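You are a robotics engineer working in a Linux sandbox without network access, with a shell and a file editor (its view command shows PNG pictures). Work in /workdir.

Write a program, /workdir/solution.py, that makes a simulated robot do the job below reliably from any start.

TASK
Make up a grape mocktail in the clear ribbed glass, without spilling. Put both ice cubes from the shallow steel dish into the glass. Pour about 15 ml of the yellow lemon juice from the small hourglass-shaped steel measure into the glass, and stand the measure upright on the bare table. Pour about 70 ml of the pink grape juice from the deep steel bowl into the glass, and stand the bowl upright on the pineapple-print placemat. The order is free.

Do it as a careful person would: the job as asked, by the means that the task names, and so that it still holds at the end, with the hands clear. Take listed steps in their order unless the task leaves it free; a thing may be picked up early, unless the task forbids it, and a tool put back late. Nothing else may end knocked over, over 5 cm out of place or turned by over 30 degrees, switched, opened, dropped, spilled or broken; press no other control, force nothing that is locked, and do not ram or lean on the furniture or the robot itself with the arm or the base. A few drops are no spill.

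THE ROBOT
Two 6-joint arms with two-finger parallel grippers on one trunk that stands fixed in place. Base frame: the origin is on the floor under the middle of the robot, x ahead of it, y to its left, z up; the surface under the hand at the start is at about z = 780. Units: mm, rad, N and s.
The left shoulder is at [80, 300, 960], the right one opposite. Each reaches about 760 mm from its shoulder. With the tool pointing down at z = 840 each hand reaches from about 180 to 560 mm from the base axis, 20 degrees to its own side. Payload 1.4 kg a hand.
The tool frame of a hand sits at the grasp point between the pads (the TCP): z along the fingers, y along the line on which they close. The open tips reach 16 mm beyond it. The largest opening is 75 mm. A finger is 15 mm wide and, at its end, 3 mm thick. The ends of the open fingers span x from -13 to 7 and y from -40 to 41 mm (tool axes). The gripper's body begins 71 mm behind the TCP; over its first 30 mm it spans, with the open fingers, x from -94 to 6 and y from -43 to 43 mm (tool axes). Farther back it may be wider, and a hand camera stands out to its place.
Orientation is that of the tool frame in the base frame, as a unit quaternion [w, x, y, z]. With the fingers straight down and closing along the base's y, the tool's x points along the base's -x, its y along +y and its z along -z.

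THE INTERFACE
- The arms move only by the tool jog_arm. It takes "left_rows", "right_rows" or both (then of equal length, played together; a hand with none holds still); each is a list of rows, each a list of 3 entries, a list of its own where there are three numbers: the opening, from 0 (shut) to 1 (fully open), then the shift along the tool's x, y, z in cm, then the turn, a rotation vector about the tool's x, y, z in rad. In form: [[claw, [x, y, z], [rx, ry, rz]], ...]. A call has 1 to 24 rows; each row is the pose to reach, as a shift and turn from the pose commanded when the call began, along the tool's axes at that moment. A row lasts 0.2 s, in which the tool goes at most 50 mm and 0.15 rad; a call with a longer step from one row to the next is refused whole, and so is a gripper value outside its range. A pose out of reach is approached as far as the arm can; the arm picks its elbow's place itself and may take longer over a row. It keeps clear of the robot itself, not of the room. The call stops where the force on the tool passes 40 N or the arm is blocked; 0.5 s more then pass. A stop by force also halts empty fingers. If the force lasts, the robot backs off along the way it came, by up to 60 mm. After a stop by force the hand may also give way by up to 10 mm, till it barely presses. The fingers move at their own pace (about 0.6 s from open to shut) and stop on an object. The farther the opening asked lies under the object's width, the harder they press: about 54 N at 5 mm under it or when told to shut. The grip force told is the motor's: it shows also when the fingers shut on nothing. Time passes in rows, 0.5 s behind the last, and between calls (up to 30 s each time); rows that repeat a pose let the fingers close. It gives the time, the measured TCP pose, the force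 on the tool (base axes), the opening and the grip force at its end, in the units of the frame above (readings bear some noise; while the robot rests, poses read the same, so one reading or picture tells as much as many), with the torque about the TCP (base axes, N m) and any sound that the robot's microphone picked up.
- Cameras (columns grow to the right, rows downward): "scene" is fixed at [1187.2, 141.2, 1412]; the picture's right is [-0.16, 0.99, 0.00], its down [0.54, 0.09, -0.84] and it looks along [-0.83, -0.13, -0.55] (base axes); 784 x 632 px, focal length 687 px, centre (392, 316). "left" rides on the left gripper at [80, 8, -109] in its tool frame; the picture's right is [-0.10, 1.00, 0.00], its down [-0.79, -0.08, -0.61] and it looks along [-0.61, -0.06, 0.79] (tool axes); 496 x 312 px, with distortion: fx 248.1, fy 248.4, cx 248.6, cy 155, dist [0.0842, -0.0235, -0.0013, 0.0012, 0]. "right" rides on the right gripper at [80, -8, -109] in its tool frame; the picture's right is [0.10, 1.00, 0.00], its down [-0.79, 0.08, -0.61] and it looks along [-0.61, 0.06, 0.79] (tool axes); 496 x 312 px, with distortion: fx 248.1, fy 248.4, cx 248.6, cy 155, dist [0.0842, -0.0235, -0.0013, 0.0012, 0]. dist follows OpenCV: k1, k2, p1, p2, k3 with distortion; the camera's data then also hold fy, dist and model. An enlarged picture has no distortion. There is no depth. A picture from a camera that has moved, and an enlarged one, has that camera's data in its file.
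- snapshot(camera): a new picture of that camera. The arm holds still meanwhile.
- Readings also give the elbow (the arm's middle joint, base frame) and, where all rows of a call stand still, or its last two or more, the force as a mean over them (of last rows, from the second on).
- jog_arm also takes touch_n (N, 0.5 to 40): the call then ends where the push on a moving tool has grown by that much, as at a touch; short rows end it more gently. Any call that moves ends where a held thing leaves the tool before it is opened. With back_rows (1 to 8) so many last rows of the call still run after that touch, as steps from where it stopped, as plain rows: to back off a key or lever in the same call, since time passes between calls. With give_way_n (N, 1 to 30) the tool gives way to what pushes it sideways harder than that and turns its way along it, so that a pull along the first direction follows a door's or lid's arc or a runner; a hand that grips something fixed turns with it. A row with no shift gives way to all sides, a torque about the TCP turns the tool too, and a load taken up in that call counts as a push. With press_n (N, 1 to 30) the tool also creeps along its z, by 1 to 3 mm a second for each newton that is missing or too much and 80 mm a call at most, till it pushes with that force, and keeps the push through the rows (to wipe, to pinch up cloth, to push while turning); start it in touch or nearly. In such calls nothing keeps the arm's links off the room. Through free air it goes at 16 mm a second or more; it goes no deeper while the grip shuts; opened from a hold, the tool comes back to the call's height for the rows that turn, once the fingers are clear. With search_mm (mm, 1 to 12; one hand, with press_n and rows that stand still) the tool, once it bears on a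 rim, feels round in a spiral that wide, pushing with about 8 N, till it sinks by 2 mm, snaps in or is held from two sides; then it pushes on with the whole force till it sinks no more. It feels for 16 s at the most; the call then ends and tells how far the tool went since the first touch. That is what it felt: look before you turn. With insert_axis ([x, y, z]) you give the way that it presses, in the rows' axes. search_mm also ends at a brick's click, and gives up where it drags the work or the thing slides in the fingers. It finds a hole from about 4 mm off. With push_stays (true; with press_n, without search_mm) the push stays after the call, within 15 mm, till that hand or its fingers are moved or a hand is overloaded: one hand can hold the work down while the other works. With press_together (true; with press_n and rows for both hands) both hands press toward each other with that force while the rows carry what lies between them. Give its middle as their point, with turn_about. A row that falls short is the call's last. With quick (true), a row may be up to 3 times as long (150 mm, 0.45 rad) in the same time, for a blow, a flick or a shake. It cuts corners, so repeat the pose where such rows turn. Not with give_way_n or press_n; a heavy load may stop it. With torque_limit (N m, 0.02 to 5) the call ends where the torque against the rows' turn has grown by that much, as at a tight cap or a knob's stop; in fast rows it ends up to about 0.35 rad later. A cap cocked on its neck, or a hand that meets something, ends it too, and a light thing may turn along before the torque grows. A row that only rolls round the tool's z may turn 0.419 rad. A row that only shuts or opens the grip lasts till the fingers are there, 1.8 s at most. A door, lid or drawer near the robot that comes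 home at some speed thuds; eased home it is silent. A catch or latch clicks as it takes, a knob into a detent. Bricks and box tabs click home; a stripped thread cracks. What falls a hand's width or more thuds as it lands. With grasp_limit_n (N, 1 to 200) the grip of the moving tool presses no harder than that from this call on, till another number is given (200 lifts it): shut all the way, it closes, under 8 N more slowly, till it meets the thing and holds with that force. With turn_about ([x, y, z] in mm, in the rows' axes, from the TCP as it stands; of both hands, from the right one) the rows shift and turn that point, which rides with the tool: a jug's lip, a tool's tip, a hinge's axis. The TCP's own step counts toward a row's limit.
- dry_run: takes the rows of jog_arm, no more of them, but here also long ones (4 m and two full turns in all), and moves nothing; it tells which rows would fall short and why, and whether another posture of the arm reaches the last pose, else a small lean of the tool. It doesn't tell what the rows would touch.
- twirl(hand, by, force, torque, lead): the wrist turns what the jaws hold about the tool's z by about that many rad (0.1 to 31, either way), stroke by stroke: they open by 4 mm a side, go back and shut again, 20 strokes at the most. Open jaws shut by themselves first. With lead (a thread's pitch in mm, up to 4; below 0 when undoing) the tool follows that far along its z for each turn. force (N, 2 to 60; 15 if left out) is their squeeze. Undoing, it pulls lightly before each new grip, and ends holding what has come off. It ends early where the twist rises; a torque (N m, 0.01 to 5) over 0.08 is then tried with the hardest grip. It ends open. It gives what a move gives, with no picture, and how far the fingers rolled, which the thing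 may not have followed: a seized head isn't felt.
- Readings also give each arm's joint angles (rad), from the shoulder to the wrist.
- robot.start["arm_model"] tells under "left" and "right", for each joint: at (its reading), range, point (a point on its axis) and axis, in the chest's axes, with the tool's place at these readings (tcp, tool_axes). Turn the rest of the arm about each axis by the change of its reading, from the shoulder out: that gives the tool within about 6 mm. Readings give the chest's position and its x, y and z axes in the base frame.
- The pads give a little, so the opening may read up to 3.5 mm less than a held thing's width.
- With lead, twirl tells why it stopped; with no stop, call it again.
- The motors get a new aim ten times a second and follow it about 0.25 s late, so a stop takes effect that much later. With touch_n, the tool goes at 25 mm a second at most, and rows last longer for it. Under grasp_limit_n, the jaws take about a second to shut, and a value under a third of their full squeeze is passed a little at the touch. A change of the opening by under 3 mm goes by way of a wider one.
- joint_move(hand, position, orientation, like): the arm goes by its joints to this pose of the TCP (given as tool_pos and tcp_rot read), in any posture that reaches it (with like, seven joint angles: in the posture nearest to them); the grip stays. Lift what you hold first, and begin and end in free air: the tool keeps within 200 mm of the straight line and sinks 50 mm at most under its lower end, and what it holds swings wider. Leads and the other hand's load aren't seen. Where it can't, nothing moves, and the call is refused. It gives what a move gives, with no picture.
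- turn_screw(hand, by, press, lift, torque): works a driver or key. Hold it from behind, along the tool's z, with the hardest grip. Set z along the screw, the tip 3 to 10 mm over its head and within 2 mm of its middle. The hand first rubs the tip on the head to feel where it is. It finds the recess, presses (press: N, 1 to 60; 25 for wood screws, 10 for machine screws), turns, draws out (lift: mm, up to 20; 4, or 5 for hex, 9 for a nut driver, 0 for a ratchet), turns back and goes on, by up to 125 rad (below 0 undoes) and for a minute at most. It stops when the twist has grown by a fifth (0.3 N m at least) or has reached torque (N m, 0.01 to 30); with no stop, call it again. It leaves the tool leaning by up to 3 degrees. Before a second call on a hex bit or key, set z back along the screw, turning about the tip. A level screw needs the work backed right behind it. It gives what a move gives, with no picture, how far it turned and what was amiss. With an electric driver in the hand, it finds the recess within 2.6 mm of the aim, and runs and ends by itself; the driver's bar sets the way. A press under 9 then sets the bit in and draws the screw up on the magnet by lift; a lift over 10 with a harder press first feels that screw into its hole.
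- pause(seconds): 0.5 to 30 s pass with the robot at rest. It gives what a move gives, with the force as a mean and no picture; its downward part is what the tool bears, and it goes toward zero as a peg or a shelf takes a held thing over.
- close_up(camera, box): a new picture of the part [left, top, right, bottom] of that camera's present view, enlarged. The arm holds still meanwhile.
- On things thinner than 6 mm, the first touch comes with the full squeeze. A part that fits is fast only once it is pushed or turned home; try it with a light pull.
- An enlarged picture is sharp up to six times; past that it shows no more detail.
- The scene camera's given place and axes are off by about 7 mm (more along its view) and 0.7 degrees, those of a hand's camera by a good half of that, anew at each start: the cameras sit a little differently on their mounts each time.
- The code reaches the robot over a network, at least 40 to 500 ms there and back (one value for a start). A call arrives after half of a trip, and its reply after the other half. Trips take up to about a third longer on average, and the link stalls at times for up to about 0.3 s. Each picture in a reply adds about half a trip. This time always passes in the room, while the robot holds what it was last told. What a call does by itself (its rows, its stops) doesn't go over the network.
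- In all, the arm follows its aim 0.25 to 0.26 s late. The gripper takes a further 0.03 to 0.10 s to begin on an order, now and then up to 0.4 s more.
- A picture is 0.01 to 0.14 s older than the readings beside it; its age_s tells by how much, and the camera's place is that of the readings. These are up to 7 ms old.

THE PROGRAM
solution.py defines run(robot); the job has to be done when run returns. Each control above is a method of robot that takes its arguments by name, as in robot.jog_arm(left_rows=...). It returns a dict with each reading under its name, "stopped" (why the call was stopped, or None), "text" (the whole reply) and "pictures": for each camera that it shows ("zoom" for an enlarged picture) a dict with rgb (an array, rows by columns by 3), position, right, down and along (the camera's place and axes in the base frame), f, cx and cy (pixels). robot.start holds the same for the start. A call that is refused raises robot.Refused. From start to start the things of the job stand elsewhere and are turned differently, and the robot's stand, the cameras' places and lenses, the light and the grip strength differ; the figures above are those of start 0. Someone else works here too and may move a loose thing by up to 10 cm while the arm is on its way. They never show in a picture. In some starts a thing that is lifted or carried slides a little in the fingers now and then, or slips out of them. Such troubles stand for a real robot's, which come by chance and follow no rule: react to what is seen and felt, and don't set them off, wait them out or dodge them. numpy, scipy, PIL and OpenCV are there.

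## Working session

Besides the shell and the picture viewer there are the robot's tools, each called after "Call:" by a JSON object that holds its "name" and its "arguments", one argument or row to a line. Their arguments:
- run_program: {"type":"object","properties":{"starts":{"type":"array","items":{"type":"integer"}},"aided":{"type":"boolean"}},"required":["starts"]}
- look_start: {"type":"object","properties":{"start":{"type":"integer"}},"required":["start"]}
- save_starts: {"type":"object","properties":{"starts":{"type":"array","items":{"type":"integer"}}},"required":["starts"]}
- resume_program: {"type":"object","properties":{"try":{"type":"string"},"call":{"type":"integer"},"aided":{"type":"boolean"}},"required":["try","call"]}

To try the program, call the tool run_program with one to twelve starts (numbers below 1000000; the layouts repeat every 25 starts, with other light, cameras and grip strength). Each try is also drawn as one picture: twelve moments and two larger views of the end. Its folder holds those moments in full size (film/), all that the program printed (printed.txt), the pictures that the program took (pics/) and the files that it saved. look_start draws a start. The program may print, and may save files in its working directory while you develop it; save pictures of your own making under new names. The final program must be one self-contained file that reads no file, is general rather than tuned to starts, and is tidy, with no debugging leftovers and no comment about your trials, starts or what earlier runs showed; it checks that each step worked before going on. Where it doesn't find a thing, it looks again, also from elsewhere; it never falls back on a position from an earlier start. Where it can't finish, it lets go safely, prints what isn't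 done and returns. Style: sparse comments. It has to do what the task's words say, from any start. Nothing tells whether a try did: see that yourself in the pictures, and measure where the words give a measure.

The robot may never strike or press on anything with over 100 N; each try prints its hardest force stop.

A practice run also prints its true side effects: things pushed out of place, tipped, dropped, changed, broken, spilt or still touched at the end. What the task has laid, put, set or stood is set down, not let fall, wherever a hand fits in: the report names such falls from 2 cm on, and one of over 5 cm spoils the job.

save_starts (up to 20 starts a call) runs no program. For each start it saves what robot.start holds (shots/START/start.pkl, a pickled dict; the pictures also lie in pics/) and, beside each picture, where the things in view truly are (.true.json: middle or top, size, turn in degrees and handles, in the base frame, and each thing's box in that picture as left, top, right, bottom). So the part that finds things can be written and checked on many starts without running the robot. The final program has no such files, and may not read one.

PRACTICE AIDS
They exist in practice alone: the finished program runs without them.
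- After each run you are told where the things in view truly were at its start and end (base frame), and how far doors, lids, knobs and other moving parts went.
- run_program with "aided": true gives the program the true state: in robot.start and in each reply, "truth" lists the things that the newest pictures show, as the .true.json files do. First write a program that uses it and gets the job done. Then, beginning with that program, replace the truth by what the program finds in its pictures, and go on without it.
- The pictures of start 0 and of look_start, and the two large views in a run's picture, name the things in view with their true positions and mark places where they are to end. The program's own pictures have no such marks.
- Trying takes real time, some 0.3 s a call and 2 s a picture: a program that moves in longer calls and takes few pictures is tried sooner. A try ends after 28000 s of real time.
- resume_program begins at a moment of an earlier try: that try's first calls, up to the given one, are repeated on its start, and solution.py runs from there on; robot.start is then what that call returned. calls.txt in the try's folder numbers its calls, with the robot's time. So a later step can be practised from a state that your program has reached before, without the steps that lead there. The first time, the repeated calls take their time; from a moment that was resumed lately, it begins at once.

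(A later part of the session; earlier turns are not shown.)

View /workdir/view/a.png

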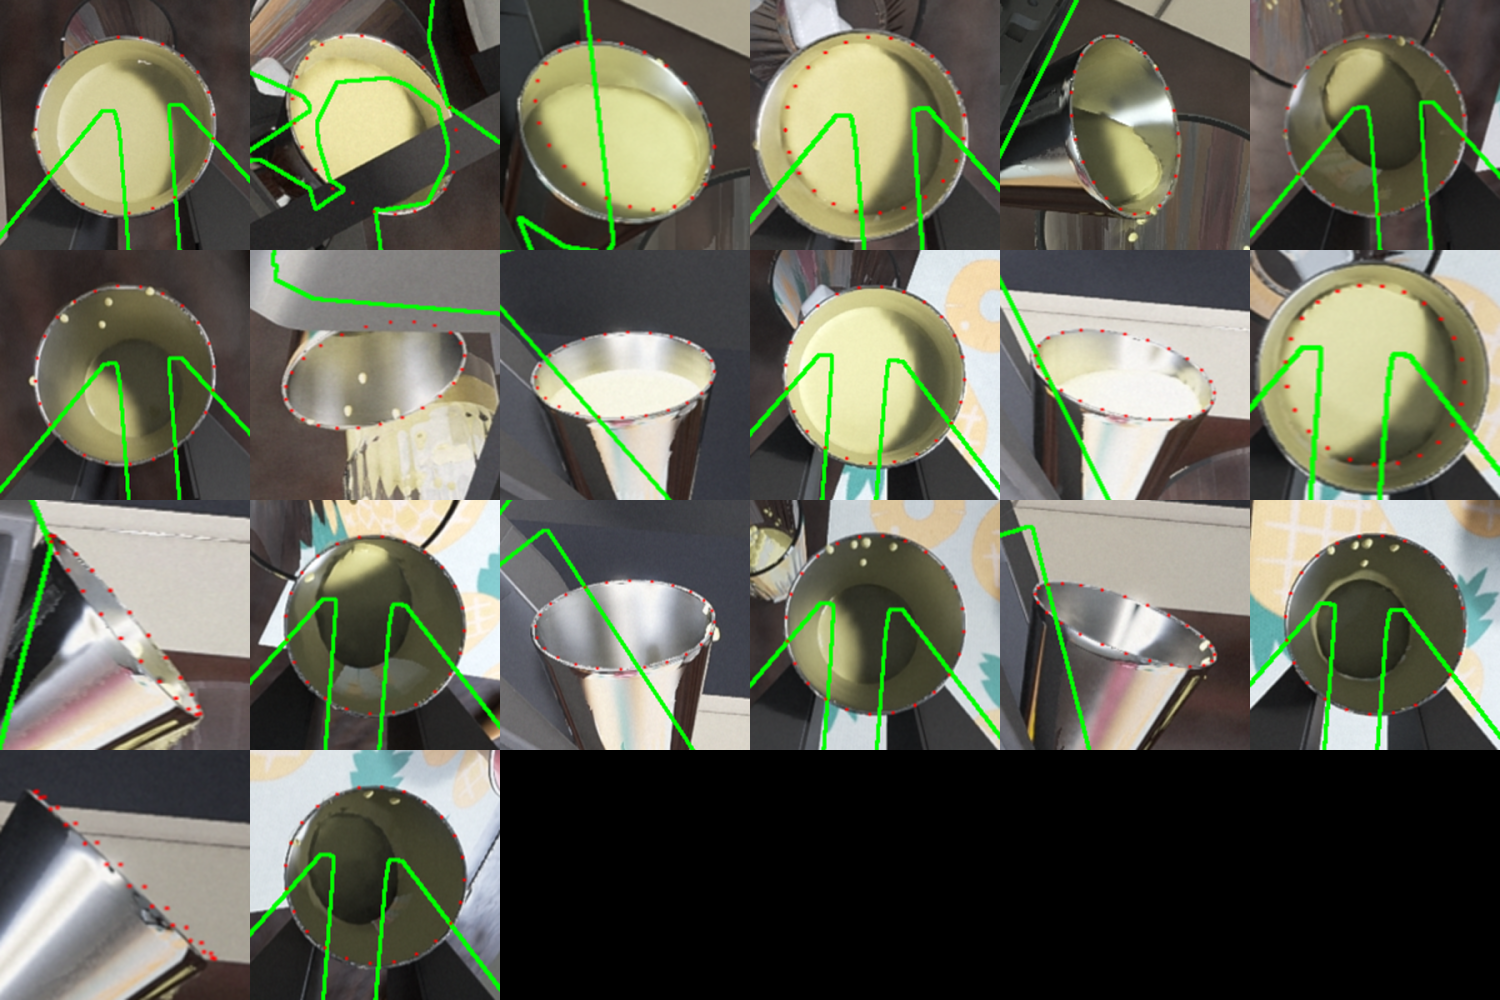

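```bash
cd /workdir && ls && wc -l src/*.py && cat src/00_base.py src/05_things.py src/10_kin.py
```

```text
build.sh
dev
exp
pics
runs
shots
solution.py
src
start0
view
  103 src/00_base.py
   83 src/05_things.py
  127 src/10_kin.py
  240 src/20_view.py
  165 src/30_find.py
  201 src/40_plan.py
  113 src/50_arm.py
  171 src/60_body.py
  107 src/70_scout.py
  317 src/80_job.py
 1627 total
"""Grape mocktail: two ice cubes, then lemon juice, then grape juice go into the ribbed glass.

Lengths are in mm, angles in rad, volumes in ml. A pose is a 4x4 matrix in the table's frame,
which is the base frame as corrected by sighting the placemat with all three cameras.
"""
from contextlib import suppress

import cv2
import numpy as np
from scipy.ndimage import map_coordinates, maximum_filter
from scipy.optimize import least_squares
from scipy.spatial.transform import Rotation

DEG = np.pi / 180
X, Y, UP = np.eye(3)
TABLE = 780.0
MAT_TOP = TABLE + 1
MAT_HALF = np.array([180.0, 260.0])
CUBE, CUBE_HEIGHT, DISH_FLOOR = 24.0, 21.0, TABLE + 2


class Trouble(Exception):
    """A step cannot go on as planned."""


class Moved(Trouble):
    """Something is no longer where it was seen."""


# Geometry

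def norm(v):
    return np.linalg.norm(v, axis=-1)


def unit(v):
    return v / norm(v)[..., None]


def heading(angle):
    return np.stack([np.cos(angle), np.sin(angle), np.zeros_like(angle)], -1)


def bearing(v):
    return np.arctan2(v[..., 1], v[..., 0])


def wrap(angle, period=2 * np.pi):
    return (angle + period / 2) % period - period / 2


def around(n):
    return np.arange(n) * 2 * np.pi / n


def combinations(*axes):
    return [a.ravel() for a in np.meshgrid(*axes, indexing='ij')]


def shift(v):
    v = np.asarray(v, float)
    T = np.tile(np.eye(4), v.shape[:-1] + (1, 1))
    T[..., :3, 3] = v
    return T


def turn(axis, angle=1.0):
    v = np.asarray(axis, float) * np.asarray(angle, float)[..., None]
    T = np.tile(np.eye(4), v.shape[:-1] + (1, 1))
    T[..., :3, :3] = Rotation.from_rotvec(v.reshape(-1, 3)).as_matrix().reshape(v.shape + (3,))
    return T


def turn_of(T):
    return Rotation.from_matrix(T[..., :3, :3].reshape(-1, 3, 3)).as_rotvec().reshape(T.shape[:-2] + (3,))


def origin(T):
    return T[..., :3, 3]


def inverse(T):
    return np.linalg.inv(T)


def place(T, points):
    return np.asarray(points, float) @ np.swapaxes(T[..., :3, :3], -1, -2) + (
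        T[..., None, :3, 3] if np.ndim(points) > 1 else origin(T))


def level_turn(T):
    """The turn about the vertical that leaves only the lean of a pose."""
    return np.arctan2(T[1, 0] - T[0, 1], T[0, 0] + T[1, 1])


def lean(T):
    return np.arccos(np.clip(T[..., 2, 2], -1, 1))


def between(a, b, n):
    return a + np.linspace(0, 1, n).reshape((n,) + (1,) * np.ndim(a)) * (b - a)


# The vessels

class Vessel:
    """A round vessel. Its frame sits in the middle of its rim; outline lists (depth under the rim, radius)."""

    wall, stands_on = np.inf, TABLE

    def __init__(self):
        self.depths, self.radii = np.array(self.outline, float).T
        self.radius, self.height = self.radii[0], self.depths[-1]
        self.top = self.stands_on + self.height
        self.at = None

    def girth(self, depth):
        return np.interp(depth, self.depths, self.radii)

    def ring(self, n=72):
        return heading(around(n)) * (self.radius - self.bead) - self.bead * UP

    def skin(self):
        depth, angle = combinations(np.linspace(0, self.height, 6), around(20))
        return heading(angle) * self.girth(depth)[:, None] - depth[:, None] * UP

    def distance(self, points):
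        d = points - self.at
        aside = norm(d[..., :2]) - self.girth(-d[..., 2])
        aside = np.maximum(aside, -aside - self.wall)
        return np.where((aside > 0) & (d[..., 2] > 0), np.hypot(aside, d[..., 2]), np.maximum(aside, d[..., 2]))


def slanted(slant):
    """Fingers down; a positive slant lowers the camera's side."""
    return turn(Y, np.pi - np.asarray(slant))


class Glass(Vessel):
    name, outline, bead, wall = 'glass', [(0, 34), (115, 29)], .9, 2.5


class Dish(Vessel):
    name, outline, bead, wall = 'ice dish', [(0, 78), (36, 71)], 1.3, 5.5


class Measure(Vessel):
    """Holds 25 ml and keeps 10 at its last tilt. It has to be tipped briskly, or the juice creeps down its side."""

    name, outline, bead = 'measure', [(0, 21.5), (53, 8.6), (88, 19)], .4
    opening, widths, hover, mass = 64, (13, 31), 85, .07
    ready, last, slack, pace = 18 * DEG, 57 * DEG, 5 * DEG, (300, 1.3, 0)
    spins, insets = around(24), (np.array([0, 18, 40]) * DEG, [-8, 19, 32])

    def grips(self):
        """At the waist: the tool in the vessel's frame, the way out of that grip, and how awkward it is."""
        for slant in (-40, -33, -46):
            grip = shift(-(self.depths[1] - 1) * UP) @ slanted(slant * DEG) @ shift([1, 0, -3])
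            yield grip, UP, abs(slant + 40) / 40

    def may_stand(self, on_mat):
        return (abs(on_mat[..., 0] + MAT_HALF[0] + 115) < 65) & (abs(on_mat[..., 1]) < MAT_HALF[1] + 110)


class Bowl(Vessel):
    """Holds 90 ml and keeps 20 at its last tilt."""

    name, outline, bead = 'bowl', [(0, 70), (3, 70), (10, 60.5), (20, 55.3), (35, 50.4), (62, 44.5)], 1.3
    stands_on = MAT_TOP
    opening, widths, hover, mass = 30, (1.5, 13), 60, .25
    ready, last, slack, pace = 30 * DEG, 56.2 * DEG, 1.5 * DEG, (60, .11, 1)
    spins, insets = np.arange(75, 286, 15) * DEG, (np.array([0, 30]) * DEG, [8, 25])

    def grips(self):
        """On the wall, where the outer finger bridges from the rim's bead to the side."""
        for slant, depth in ((25, 22), (35, 22), (45, 22), (50, 19), (57, 17), (63, 15), (68, 14)):
            bridge = depth + min(7 / np.sin(slant * DEG), 13 / np.cos(slant * DEG))
            wall = shift([self.radius - 3, 0, -self.bead]) @ turn(Y, 19 * DEG + np.arctan(7.4 / bridge))
            for quarter in (-np.pi / 2, np.pi / 2):
                grip = wall @ shift(-depth * UP) @ turn(UP, quarter) @ slanted(slant * DEG)
                yield grip, wall[:3, 2], slant / 400 + (22 - depth) / 30

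    def may_stand(self, on_mat):
        return (abs(on_mat[..., :2]) < MAT_HALF - 80).all(-1)


# The arms. Joints: yaw, shoulder, elbow, wrist pitch, wrist swing, roll.

SIDES = {'left': 1.0, 'right': -1.0}
UPPER, FORE, BEND, LINK, HAND, CRANK = 264.0, 252.3, 0.2403, 74.0, 166.4, 44.0
LOW = np.array([-2.58, -1.535, 0.42, -1.535, -1.50, -2.059])
HIGH = np.array([2.58, 2.059, 3.054, 1.535, 1.50, 2.059])
LINK_MASS = np.array([1.2, 0.85, 0.45, 0.35, 0.6])
STIFFNESS = np.array([80, 80, 80, 10, 10, 10])
WOBBLE = np.array([.06, .015, .03, .04, .04, .02]) * DEG


def root(side):
    return np.array([60.0, 300.0 * SIDES[side], 960.0])


def chain(side, q):
    """Tool pose, and a point on each joint's axis with that axis, of an ideal arm."""
    out = heading(q[..., 0])
    across = np.cross(UP, out)

    def way(a):
        return np.sin(a)[..., None] * out + np.cos(a)[..., None] * UP

    pitch = q[..., 1] + q[..., 2] + q[..., 3]
    shoulder = root(side) + 20 * out
    elbow = shoulder + UPPER * way(q[..., 1])
    wrist = elbow + FORE * way(q[..., 1] + q[..., 2] - BEND)
    knuckle = wrist + LINK * way(pitch)
    T = (shift(knuckle) @ turn(UP, q[..., 0]) @ turn(Y, pitch) @ turn(X, q[..., 4]) @ turn(UP, q[..., 5])
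         @ shift([CRANK, 0, HAND]))
    points = np.stack([shoulder - 20 * out, shoulder, elbow, wrist, knuckle, knuckle], -2)
    axes = np.stack([UP + 0 * out, across, across, across, way(pitch + np.pi / 2), T[..., :3, 2]], -2)
    return T, points, axes


def solve(side, T):
    """Joints of an ideal arm for tool poses; NaN where out of reach."""
    k = place(T, [-CRANK, 0, -HAND]) - root(side)
    yaw = bearing(k)
    M = turn(UP, -yaw) @ T
    pitch = np.arctan2(M[..., 0, 2], M[..., 2, 2]) % (2 * np.pi)
    r = norm(k[..., :2]) - 20 - LINK * np.sin(pitch)
    z = k[..., 2] - LINK * np.cos(pitch)
    c = (r * r + z * z - UPPER ** 2 - FORE ** 2) / (2 * UPPER * FORE)
    bend = np.arccos(np.where(abs(c) <= 1, c, np.nan))
    lift = np.arctan2(r, z) - np.arctan2(FORE * np.sin(bend), UPPER + FORE * c)
    return np.stack([yaw, lift, bend + BEND, pitch - lift - bend - BEND,
                     -np.arcsin(np.clip(M[..., 1, 2], -1, 1)), np.arctan2(M[..., 1, 0], M[..., 1, 1])], -1)


def leeway(q):
    return np.nan_to_num(np.minimum(q - LOW, HIGH - q).min(-1), nan=-9.0)


def weight_torque(points, axes, where, mass):
    return (np.cross(where[..., None, :] - points, -0.00981 * mass * UP) * axes).sum(-1)


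def own_torque(side, q):
    T, P, axes = chain(side, q)
    middles = [(P[..., i, :] + P[..., i + 1, :]) / 2 for i in (1, 2, 3, 4)] + [P[..., 4, :] + 60 * T[..., :3, 2]]
    return sum(weight_torque(P, axes, c, m) * (np.arange(6) <= i + 1)
               for i, (c, m) in enumerate(zip(middles, LINK_MASS)))


def flex(weight, rub=0.0):
    """How far the joints give and shift in their gears under the torques of weight and friction (N m)."""
    return .06 * (weight + rub) / STIFFNESS + .184 * DEG * np.tanh((weight + .24 * rub) / .086)


def small_move(v):
    return shift(v[..., :3]) @ turn(v[..., 3:])


class Rig:
    """How the real arms and cameras differ from their readings, and where the placemat lies."""

    ARM = {'foot': [4.5, 3.5, 3.5, .12 * DEG, .4 * DEG, .1 * DEG],
           'zero': np.array([.8, .7, .6, 2.3, 1.8, 2.2]) * DEG,
           'mount': [3.5, 3, 5.5, .3 * DEG, .3 * DEG, .3 * DEG]}
    SHARED = {'scene': [6, 6, 10, .5 * DEG, .5 * DEG, .5 * DEG],
              'mat': [50, 50, 0, 0, 0, 5 * DEG],
              'trunk': [.5 * DEG, 1.5 * DEG, .6 * DEG]}

    def __init__(self):
        spreads = dict(self.SHARED, **{s + k: v for s in SIDES for k, v in self.ARM.items()})
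        ends = np.cumsum([len(v) for v in spreads.values()])
        self.part = {k: slice(e - len(v), e) for (k, v), e in zip(spreads.items(), ends)}
        self.spread = np.concatenate(list(spreads.values()))
        self.x = np.zeros(len(self.spread))
        self.mat_guess = np.eye(4)

    def __getitem__(self, name):
        return self.x[self.part[name]] * self.spread[self.part[name]]

    def mat(self):
        return self.mat_guess @ small_move(self['mat'])

    def stand(self, side):
        foot = root(side) - 110 * UP
        middle = foot * [1, 0, 1]
        return (shift(middle) @ turn(self['trunk']) @ shift(foot - middle) @ small_move(self[side + 'foot'])
                @ shift(-foot))

    def error(self, side, q):
        return self[side + 'zero'] + flex(own_torque(side, np.nan_to_num(q)))

    def tool(self, side, q):
        return self.stand(side) @ chain(side, q + self.error(side, q))[0]

    def joints(self, side, T):
        q = solve(side, inverse(self.stand(side)) @ T)
        return q - self.error(side, q - self.error(side, q))

    def adjust(self, misses, rounds=3):
        """Robust Gauss-Newton on the misses (in standard deviations), held by the prior spreads."""
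        for _ in range(rounds):
            r, columns = misses(), []
            for i in range(len(self.x)):
                self.x[i] += 1e-3
                columns.append((misses() - r) * 1e3 if self.spread[i] else 0 * r)
                self.x[i] -= 1e-3
            J = np.array(columns)
            weighted = J / np.maximum(abs(r) / max(.7, np.percentile(abs(r), 93)), 1) ** 2
            self.x -= np.linalg.solve(weighted @ J.T + np.eye(len(self.x)), weighted @ r + self.x)
```

```bash
cd /workdir && cat src/20_view.py src/30_find.py
```

```text
# Pictures

class View:
    """A picture, placed in the table's frame by the rig."""

    def __init__(self, picture, rig, camera, reading=None, q=None):
        self.rig, self.camera, self.q = rig, camera, q
        self.rgb = np.asarray(picture['rgb'], np.float32)
        self.size = np.array(self.rgb.shape[1::-1])
        self.focal = np.array([picture['f'], picture.get('fy', picture['f'])])
        self.centre = np.array([picture['cx'], picture['cy']]) - .5
        self.dist = np.asarray(picture.get('dist', np.zeros(5)), float)
        self.read = shift(picture['position'])
        u, _, v = np.linalg.svd(np.column_stack([picture[k] for k in ('right', 'down', 'along')]))
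        self.read[:3, :3] = u @ v
        self.hidden = np.zeros(self.size[::-1], np.uint8)
        self.edge_maps = {}
        if q is not None:
            self.read = inverse(chain(camera, reading)[0]) @ self.read

    def pose(self, wobble=0.0):
        if self.q is None:
            return self.read @ small_move(self.rig['scene'])
        return self.rig.tool(self.camera, self.q + wobble) @ self.read @ small_move(self.rig[self.camera + 'mount'])

    def project(self, points, pose=None):
        p = place(inverse(self.pose() if pose is None else pose), points)
        x, y = np.moveaxis(p[..., :2] / np.maximum(p[..., 2:], 1e-3), -1, 0).clip(-9, 9)
        k1, k2, p1, p2 = self.dist[:4]
        r = np.minimum(x * x + y * y, 2)
        grow = 1 + k1 * r + k2 * r * r
        return self.centre + self.focal * np.stack([x * grow + 2 * p1 * x * y + p2 * (r + 2 * x * x),
                                                    y * grow + 2 * p2 * x * y + p1 * (r + 2 * y * y)], -1)

    def rays(self, pixels):
        flat = ((np.asarray(pixels, float) - self.centre) / self.focal).reshape(-1, 1, 2)
        xy = cv2.undistortPoints(flat, np.eye(3), self.dist).reshape(np.shape(pixels))
        return np.concatenate([xy, np.ones_like(xy[..., :1])], -1)

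    def on_level(self, rays, z):
        T = self.pose()
        d = rays @ T[:3, :3].T
        return origin(T) + d * ((z - T[2, 3]) / np.minimum(d[..., 2:], -1e-3))

    def cover(self, bodies):
        """Masks what convex bodies, each given as points, hide."""
        self.hidden = np.zeros(self.size[::-1], np.uint8)
        pose = self.pose()
        for points in bodies:
            points = points[(points - origin(pose)) @ pose[:3, 2] > 15]
            if len(points) > 2:
                cv2.fillConvexPoly(self.hidden, cv2.convexHull(np.int32(self.project(points, pose))), 1)
        self.hidden = cv2.dilate(self.hidden, np.ones((5, 5), np.uint8))
        return self

    def shows(self, pixels, border=2):
        at = np.int32(np.clip(pixels, 0, self.size - 1))
        inside = ((pixels > border) & (pixels < self.size - 1 - border)).all(-1)
        return inside & (self.hidden[at[..., 1], at[..., 0]] == 0)

    def share_shown(self, points):
        return self.shows(self.project(points)).mean()

    def frame(self, points, most=4.5):
        """A box for an enlarged picture of the points."""
        pixels = self.project(points).clip(0, self.size)
        low, high = pixels.min(0), pixels.max(0)
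        extent = self.size * np.clip(((high - low) / self.size).max(), 1 / most, 1)
        corner = np.clip((low + high - extent) / 2, 0, self.size - extent)
        return [int(v) for v in (*corner, *(corner + extent))]

    def colours(self, pixels):
        return sample(self.rgb, pixels)

    def edges(self, width):
        """Edge strength against the local contrast, as a vector at twice the edge's angle, smeared to a width."""
        level = max(round(2 * np.log2(width)), -1)
        if not self.edge_maps:
            gy, gx = np.gradient(np.sqrt(blur(self.rgb, .8) + 10), axis=(0, 1))
            xx, yy, xy = (gx * gx).sum(-1), (gy * gy).sum(-1), (gx * gy).sum(-1)
            usual = .5 * (xx + yy) + blur(xx + yy, 3) + 4 * np.median(xx + yy) + 1e-3
            self.edge_maps[-1] = np.float32(np.dstack([xx - yy, 2 * xy]) / usual[..., None])
        if level not in self.edge_maps:
            self.edge_maps[level] = blur(self.edge_maps[-1], 2 ** (level / 2)) * (1 + 2 ** level) ** .4
        return self.edge_maps[level]

    def flatten(self, grid):
        pixels = self.project(grid)
        return self.colours(pixels), self.shows(pixels)


def sample(image, pixels):
    rows = np.float32(pixels).reshape(-1, *np.shape(pixels)[-2:])
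    values = [cv2.remap(image, part, None, cv2.INTER_LINEAR, borderMode=cv2.BORDER_REPLICATE)
              for part in np.array_split(rows, len(rows) // 30000 + 1)]
    return np.concatenate(values).reshape(np.shape(pixels)[:-1] + image.shape[2:])


def level_grid(middle, half, step):
    nx, ny = (np.ones(2) * half / step).astype(int)
    x, y = np.meshgrid(np.arange(-nx, nx + 1) * step, np.arange(-ny, ny + 1) * step)
    return np.dstack([x, y, 0 * x]) + middle


def blur(image, sigma):
    return cv2.GaussianBlur(np.float32(image), (0, 0), sigma)


def find_mat(view):
    """Pose of the bright rectangle with teal leaves; its x points away from the robot."""
    step, middle = 5.0, np.array([600.0, 0.0, MAT_TOP])
    image, seen = view.flatten(level_grid(middle, 1000, step))
    r, g, b = np.moveaxis(image, -1, 0)
    teal = seen & (g > 1.25 * r + 12) & (g > .9 * b) & (b > r + 10)
    if teal.sum() < 40:
        return None
    white = np.percentile(g[seen & (blur(teal, 4) > .05)], 75)
    bright = np.float32(np.where(teal, 1, np.clip((g / white - .55) * 5, -1, 1)) * seen)
    inner = tuple(int(v) + 1 for v in 2 * MAT_HALF / step)
    centre, best = (len(g) - 1) / 2, (0, None)
    for yaw in np.arange(-90, 90, 1.5):
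        M = cv2.getRotationMatrix2D((centre, centre), yaw, 1)
        light, leaves = (cv2.warpAffine(np.float32(a), M, g.shape) for a in (bright, teal))

        def total(a, grow):
            return cv2.boxFilter(a, -1, (inner[0] + grow, inner[1] + grow), normalize=False)

        score = 7 * total(light, 0) - 3 * total(light, 10) - 3 * total(light, -10) + 10 * total(leaves, 0)
        row, col = np.unravel_index(score.argmax(), score.shape)
        if score[row, col] > best[0]:
            best = score[row, col], shift(middle) @ turn(UP, yaw * DEG) @ shift(
                [(col - centre) * step, (row - centre) * step, 0])
    T = best[1]
    return T if T is None or T[:2, 0] @ T[:2, 3] > 0 else T @ turn(UP, np.pi)


def sight_mat_edges(view, reach):
    """Misses of the placemat's edges as seen, as a function of the rig."""
    rig, rays, normals = view.rig, [], []
    for normal in (X, Y, -X, -Y):
        along = np.cross(UP, normal)
        line = normal * (abs(normal[:2]) @ MAT_HALF) + between(-along, along, 30) * (abs(along[:2]) @ MAT_HALF - 12)
        pixels = view.project(place(rig.mat(), line[:, None] + between(-normal, normal, 61) * reach))
        green = view.colours(pixels)[..., 1]
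        inside, outside = green[:, :8].mean(1), green[:, -8:].mean(1)
        level = (green - outside[:, None]) / np.maximum(inside - outside, 1)[:, None]
        for i in np.flatnonzero(view.shows(pixels).all(1) & (inside > outside + 60)):
            k = max(np.argmax(level[i] < .62), 1)
            rays.append(view.rays(pixels[i, k - 1:k + 1].mean(0)))
            normals.append(normal[:2])
    rays, normals = np.reshape(rays, (-1, 3)), np.reshape(normals, (-1, 2))

    def misses():
        on_mat = place(inverse(rig.mat()), view.on_level(rays, MAT_TOP))[:, :2]
        return ((on_mat * normals).sum(1) - abs(normals) @ MAT_HALF) / (reach / 6)
    return misses


def print_pattern(image):
    smooth = blur(image, 1)
    tone = np.log(smooth + 25)
    pattern = np.dstack([tone[..., 0] - tone[..., 2], tone[..., 1] - tone[..., 0], smooth[..., 1] / 300])
    return pattern - blur(pattern, 7)


def peak(score):
    """Sub-pixel place (x, y) of a well-rounded maximum inside the array, else None."""
    i, j = np.unravel_index(score.argmax(), score.shape)
    s = score[i - 1:i + 2, j - 1:j + 2]
    if s.shape != (3, 3):
        return None
    mixed = (s[2, 2] + s[0, 0] - s[2, 0] - s[0, 2]) / 4
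    curve = -np.array([[s[1, 2] + s[1, 0] - 2 * s[1, 1], mixed], [mixed, s[2, 1] + s[0, 1] - 2 * s[1, 1]]])
    weak, strong = np.linalg.eigvalsh(curve)
    if weak <= .12 * strong:
        return None
    return np.array([j, i]) + np.linalg.solve(curve, [(s[1, 2] - s[1, 0]) / 2, (s[2, 1] - s[0, 1]) / 2])


def match_print(view, scene, pose, scale, half, reach, least):
    """Pairs of pixels, in a hand's view and in the scene view, that show the same spot of the placemat."""
    pixels = np.dstack(np.meshgrid(*[(np.arange(n // scale) + .5) * scale - .5 for n in view.size]))
    rays = view.rays(pixels) @ pose[:3, :3].T
    spots = origin(pose) + rays * (MAT_TOP - pose[2, 3]) / np.minimum(rays[..., 2:], -1e-3)
    in_scene = scene.project(spots)
    usable = (view.shows(pixels) & scene.shows(in_scene) & (rays[..., 2] < -.35)
              & (abs(place(inverse(view.rig.mat()), spots)[..., :2]) < MAT_HALF + 45).all(-1))
    usable = cv2.erode(np.uint8(usable), np.ones((2 * half + 1,) * 2, np.uint8), borderValue=0)
    expected = print_pattern(scene.colours(in_scene))
    actual = cv2.copyMakeBorder(print_pattern(view.colours(pixels)), *[reach] * 4, cv2.BORDER_REPLICATE)
    here, there, gap = [], [], 12 // scale
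    for i, j in np.argwhere(usable[::gap, ::gap]) * gap:
        patch = expected[i - half:i + half + 1, j - half:j + half + 1]
        if patch.std() < .02:
            continue
        score = cv2.matchTemplate(actual[i - half:i + half + 2 * reach + 1, j - half:j + half + 2 * reach + 1],
                                  patch, cv2.TM_CCOEFF_NORMED)
        at = peak(score) if score.max() > least else None
        if at is not None:
            here.append(pixels[i, j] + (at - reach) * scale)
            there.append(in_scene[i, j])
    return np.reshape(here, (-1, 2)), np.reshape(there, (-1, 2))


def sight_print(view, scene):
    """Misses between a hand's view and the scene view of the placemat's print; None if they don't match."""
    start = pose = view.pose()
    spread = np.array([12, 12, 12, 4 * DEG, 4 * DEG, 4 * DEG])
    x = np.zeros(6)
    for scale, half, reach, least in ((2, 11, 24, .55), (2, 9, 5, .65), (1, 12, 4, .75)):
        here, there = match_print(view, scene, pose, scale, half, reach, least)
        if len(here) < 10:
            return None
        rays = scene.rays(there)
        spots = scene.on_level(rays, MAT_TOP)

        def off(x):
            return np.r_[(view.project(spots, start @ small_move(x * spread)) - here).ravel(), x * scale / 2]

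        for width in (reach * scale / 3, reach * scale / 10):
            x = least_squares(off, x, loss='cauchy', f_scale=width, max_nfev=25).x
        pose = start @ small_move(x * spread)
    good = norm(view.project(spots, pose) - here) < .8
    if good.sum() < 20 or good.mean() < .6:
        return None
    here, rays, weight = here[good], rays[good], min(np.sqrt(120 / good.sum()), 2)
    return sighting(view, lambda: scene.on_level(rays, MAT_TOP), here, weight)


def sighting(view, spots, pixels, weight):
    """Misses of spots in a hand's view, less what the joints' wobble explains, as a function of the rig."""
    moved = view.project(spots(), view.pose(np.diag(WOBBLE))) - view.project(spots())
    _, sizes, ways = np.linalg.svd(moved.reshape(6, -1) * weight, full_matrices=False)

    def misses():
        off = (view.project(spots()) - pixels).ravel() * weight
        return off - (ways @ off * (1 - 1 / np.hypot(1, sizes))) @ ways
    return misses


# Finding things by their edges

def doubled(normals):
    """Unit normals as vectors at twice their angle, for which an edge's sign doesn't matter."""
    return np.stack([normals[..., 0] ** 2 - normals[..., 1] ** 2, 2 * normals[..., 0] * normals[..., 1]], -1)


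def outline_spots(views, outlines, middle, half, step, count, allowed):
    """The places on a level where the edges best fit one of the outlines (points, normals), and which one."""
    grid = level_grid(middle, half, step)
    field, cover = 0, 0
    for view in views:
        pixels = view.project(grid)
        edges = sample(view.edges(.5 * step * view.focal[0] / norm(middle - origin(view.pose()))), pixels)
        normals = heading(bearing(edges) / 2)[..., :2]
        normals = np.dstack([(np.gradient(pixels, axis=axis) * normals).sum(-1) for axis in (1, 0)])
        shown = view.shows(pixels)
        field, cover = field + doubled(unit(normals + 1e-9)) * (norm(edges) * shown)[..., None], cover + shown
    field = np.float32(field / np.sqrt(np.maximum(cover, 1))[..., None])
    scores = []
    for points, normals in outlines:
        reach = int(abs(points).max() / step) + 1
        kernel = np.zeros((2 * reach + 1, 2 * reach + 1, 2), np.float32)
        np.add.at(kernel, tuple(np.int32(np.round(points[:, 1::-1] / step) + reach).T), doubled(normals))
        scores.append(sum(cv2.filter2D(field[..., c], -1, kernel[..., c], borderType=cv2.BORDER_CONSTANT)
                          for c in (0, 1)))
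    score = np.max(scores, 0) * allowed(grid)
    tops = np.argwhere((score == maximum_filter(score, reach + 1)) & (score > 0))
    tops = sorted(map(tuple, tops), key=lambda top: -score[top])[:count]
    return [(grid[top], np.argmax([s[top] for s in scores])) for top in tops]


def rim_edges(view, vessel, poses, width=.1):
    """For each pose and each point of the rim: the edge strength there, and whether the view shows it."""
    camera = view.pose()
    points = place(poses, vessel.ring())
    pixels = view.project(points, camera)
    scale = view.focal[0] / norm(points - origin(camera))
    along = unit(np.roll(pixels, -1, -2) - np.roll(pixels, 1, -2) + 1e-9)
    facing = (unit(origin(camera) - origin(poses)) * poses[..., :3, 2]).sum(-1)[..., None]
    outward = along[..., ::-1] * [-1, 1] * np.sign(facing)[..., None]
    edges, bead = view.edges(width * np.median(scale)), outward * (scale * vessel.bead)[..., None]
    strength = ((.7 * sample(edges, pixels + bead) + .3 * sample(edges, pixels - bead)) * doubled(outward)).sum(-1)
    near_side = ((origin(camera) - points) * (points - origin(poses)[..., None, :])).sum(-1) > 0
    return strength, view.shows(pixels) & (near_side | (facing > .1))


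def box_edges(view, poses, width=.1):
    """Like rim_edges, for an ice cube; its creases count less than its outline."""
    first, a, b, along = combinations(np.arange(3), [-1, 1], [-1, 1], np.linspace(-.7, .7, 6))
    axes = np.eye(3)
    faces = a[:, None] * axes[(first + 1) % 3], b[:, None] * axes[(first + 2) % 3]
    points = (sum(faces) + along[:, None] * axes[first]) * (np.array([CUBE, CUBE, CUBE_HEIGHT]) / 2 - .6)
    points -= CUBE_HEIGHT / 2 * UP
    camera = view.pose()
    eye = place(inverse(poses), origin(camera))[..., None, :]
    facing = sum(((eye - points) * face).sum(-1) > 0 for face in faces)
    pixels = view.project(place(poses, points), camera)
    onward = unit(view.project(place(poses, points + axes[first]), camera) - pixels + 1e-9)
    edges = view.edges(width * view.focal[0] / np.median(norm(eye)))
    length = norm(np.cross(unit(eye), axes[first]))
    return -(sample(edges, pixels) * doubled(onward)).sum(-1), np.take([0, 1, .3], facing) * length * view.shows(pixels)


def evidence(seen):
    return sum((strength * weight).mean(-1) for strength, weight in seen)


def support(strength, weight):
    return (strength * weight).sum(-1) / np.maximum(weight.sum(-1), 14)


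def climb(score, count, widths, crowd=600):
    """Best parameters (each of spread 1) by a random search that narrows along with the edges' width."""
    rng = np.random.default_rng(0)
    x = rng.normal(size=(4 * crowd, count)) * rng.uniform(.1, 1.3, (4 * crowd, 1))
    for width in widths:
        best = x[np.argsort(.003 * (x * x).sum(1) - score(x, width))[:crowd // 20]]
        a, b, c = best[rng.integers(0, len(best), (3, crowd))]
        x = np.vstack([best, a + (b - c) * rng.uniform(0, .8, (crowd, 1)) + rng.normal(size=a.shape) * width / 25])
    return best[0]


def fit_standing(views, vessel, spot):
    """The rim's middle near a spot, and how well each view bears it out."""
    def poses(x):
        return shift(spot + x @ [4 * X, 4 * Y])

    pose = poses(climb(lambda x, width: evidence(rim_edges(view, vessel, poses(x), width) for view in views),
                       2, np.geomspace(.8, .2, 4), 200))
    return origin(pose), [support(*rim_edges(view, vessel, pose, .5)) for view in views]


def fit_held(views, vessel, tool, grip):
    """The tool in the frame of the vessel that it holds, and the number of views that bear that out."""
    def poses(x):
        return tool @ inverse(grip) @ shift(origin(grip)) @ small_move(x @ slips) @ shift(-origin(grip))

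    slips, ring, traces = np.diag([5, 5, 5, .1, .1, 0])[:5], vessel.ring(), []
    rough = climb(lambda x, width: evidence(rim_edges(view, vessel, poses(x), width) for view in views),
                  5, np.geomspace(3, .7, 10), 800)
    for view in views:
        pose = poses(rough + .3 * climb(lambda x, width: evidence([rim_edges(view, vessel, poses(rough + .3 * x), width)]),
                                        5, np.geomspace(1, .1, 14), 500))
        strength, shown = rim_edges(view, vessel, pose, .3)
        if support(strength, shown) > .5:
            points = place(pose, ring)
            normals = unit(np.cross(np.roll(points, 1, 0) - np.roll(points, -1, 0), points - origin(view.pose())))
            traces.append((points, normals * (shown & (strength > .3))[:, None]))

    # Each camera may be placed a little wrongly, but the rim's shape in its picture holds all the same.
    def misses(x):
        return np.concatenate([x] + [((place(poses(x[:5]), ring) + 1.5 * off - points) * normals).sum(1) / .5
                                     for off, (points, normals) in zip(x[5:].reshape(-1, 3), traces)])

    x = least_squares(misses, np.r_[rough, np.zeros(3 * len(traces))], loss='soft_l1').x
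    return inverse(poses(x[:5])) @ tool, len(traces)


def shore_support(view, vessel, at, depths):
    """How well the view shows the edge of a liquid at each depth under a vessel's rim."""
    eye = origin(view.pose())
    points = at + heading(around(90)) * (vessel.girth(depths) - .8)[:, None, None] - depths[:, None, None] * UP
    pixels = view.project(points)
    along = unit(np.roll(pixels, -1, -2) - np.roll(pixels, 1, -2) + 1e-9)
    in_mouth = points + (eye - points) * (depths[:, None] / (eye - points)[..., 2])[..., None]
    edges = view.edges(.3 * view.focal[0] / norm(eye - at))
    return support(-(sample(edges, pixels) * doubled(along)).sum(-1),
                   view.shows(pixels) & (norm(in_mouth - at) < .86 * vessel.radius))


def rim_spots(views, vessel, middle, half, allowed, count=6):
    ring = vessel.ring(240)
    spots = outline_spots(views, [(ring, heading(bearing(ring)))], np.r_[middle[:2], vessel.top], half, 1.5, count,
                          allowed)
    return [spot for spot, _ in spots]


def holds_grapes(view, at):
    """Whether the inside of a dish is speckled and purple rather than smooth and grey."""
    image, seen = view.flatten(level_grid(np.r_[at[:2], TABLE + 18], 39, 1.5))
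    tone = np.log(blur(image.mean(-1), 1) + 10)
    green = 2 * image[..., 1] / (image[..., 0] + image[..., 2] + 1)
    return seen.any() and np.median(abs(tone - blur(tone, 5))[seen]) - .08 > np.median(green[seen]) - .97


def find_cubes(views, middle, half, allowed, count=8):
    """Likely cubes whose tops are level with the middle, the likeliest first, as (support, pose)."""
    yaws = np.arange(9) * 10 * DEG
    side, along = combinations(around(4), np.linspace(-9, 9, 19))
    squares = [((CUBE / 2 - .6) * heading(side + yaw) + along[:, None] * heading(side + yaw + np.pi / 2),
                heading(side + yaw)) for yaw in yaws]
    found = []
    for spot, k in outline_spots(views, squares, middle, half, 1.0, count, allowed):
        def poses(x):
            return shift(spot + x[..., :2] @ [3 * X, 3 * Y]) @ turn(UP, yaws[k] + x[..., 2] * 8 * DEG)

        pose = poses(climb(lambda x, width: evidence(box_edges(view, poses(x), width) for view in views),
                           3, np.geomspace(1.2, .4, 5), 120))
        found.append((np.mean([support(*box_edges(view, pose, .6)) for view in views]), pose))
    found.sort(key=lambda cube: -cube[0])
    return [cube for i, cube in enumerate(found)
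            if all(norm(origin(cube[1]) - origin(better[1])) > CUBE - 3 for better in found[:i])]
```

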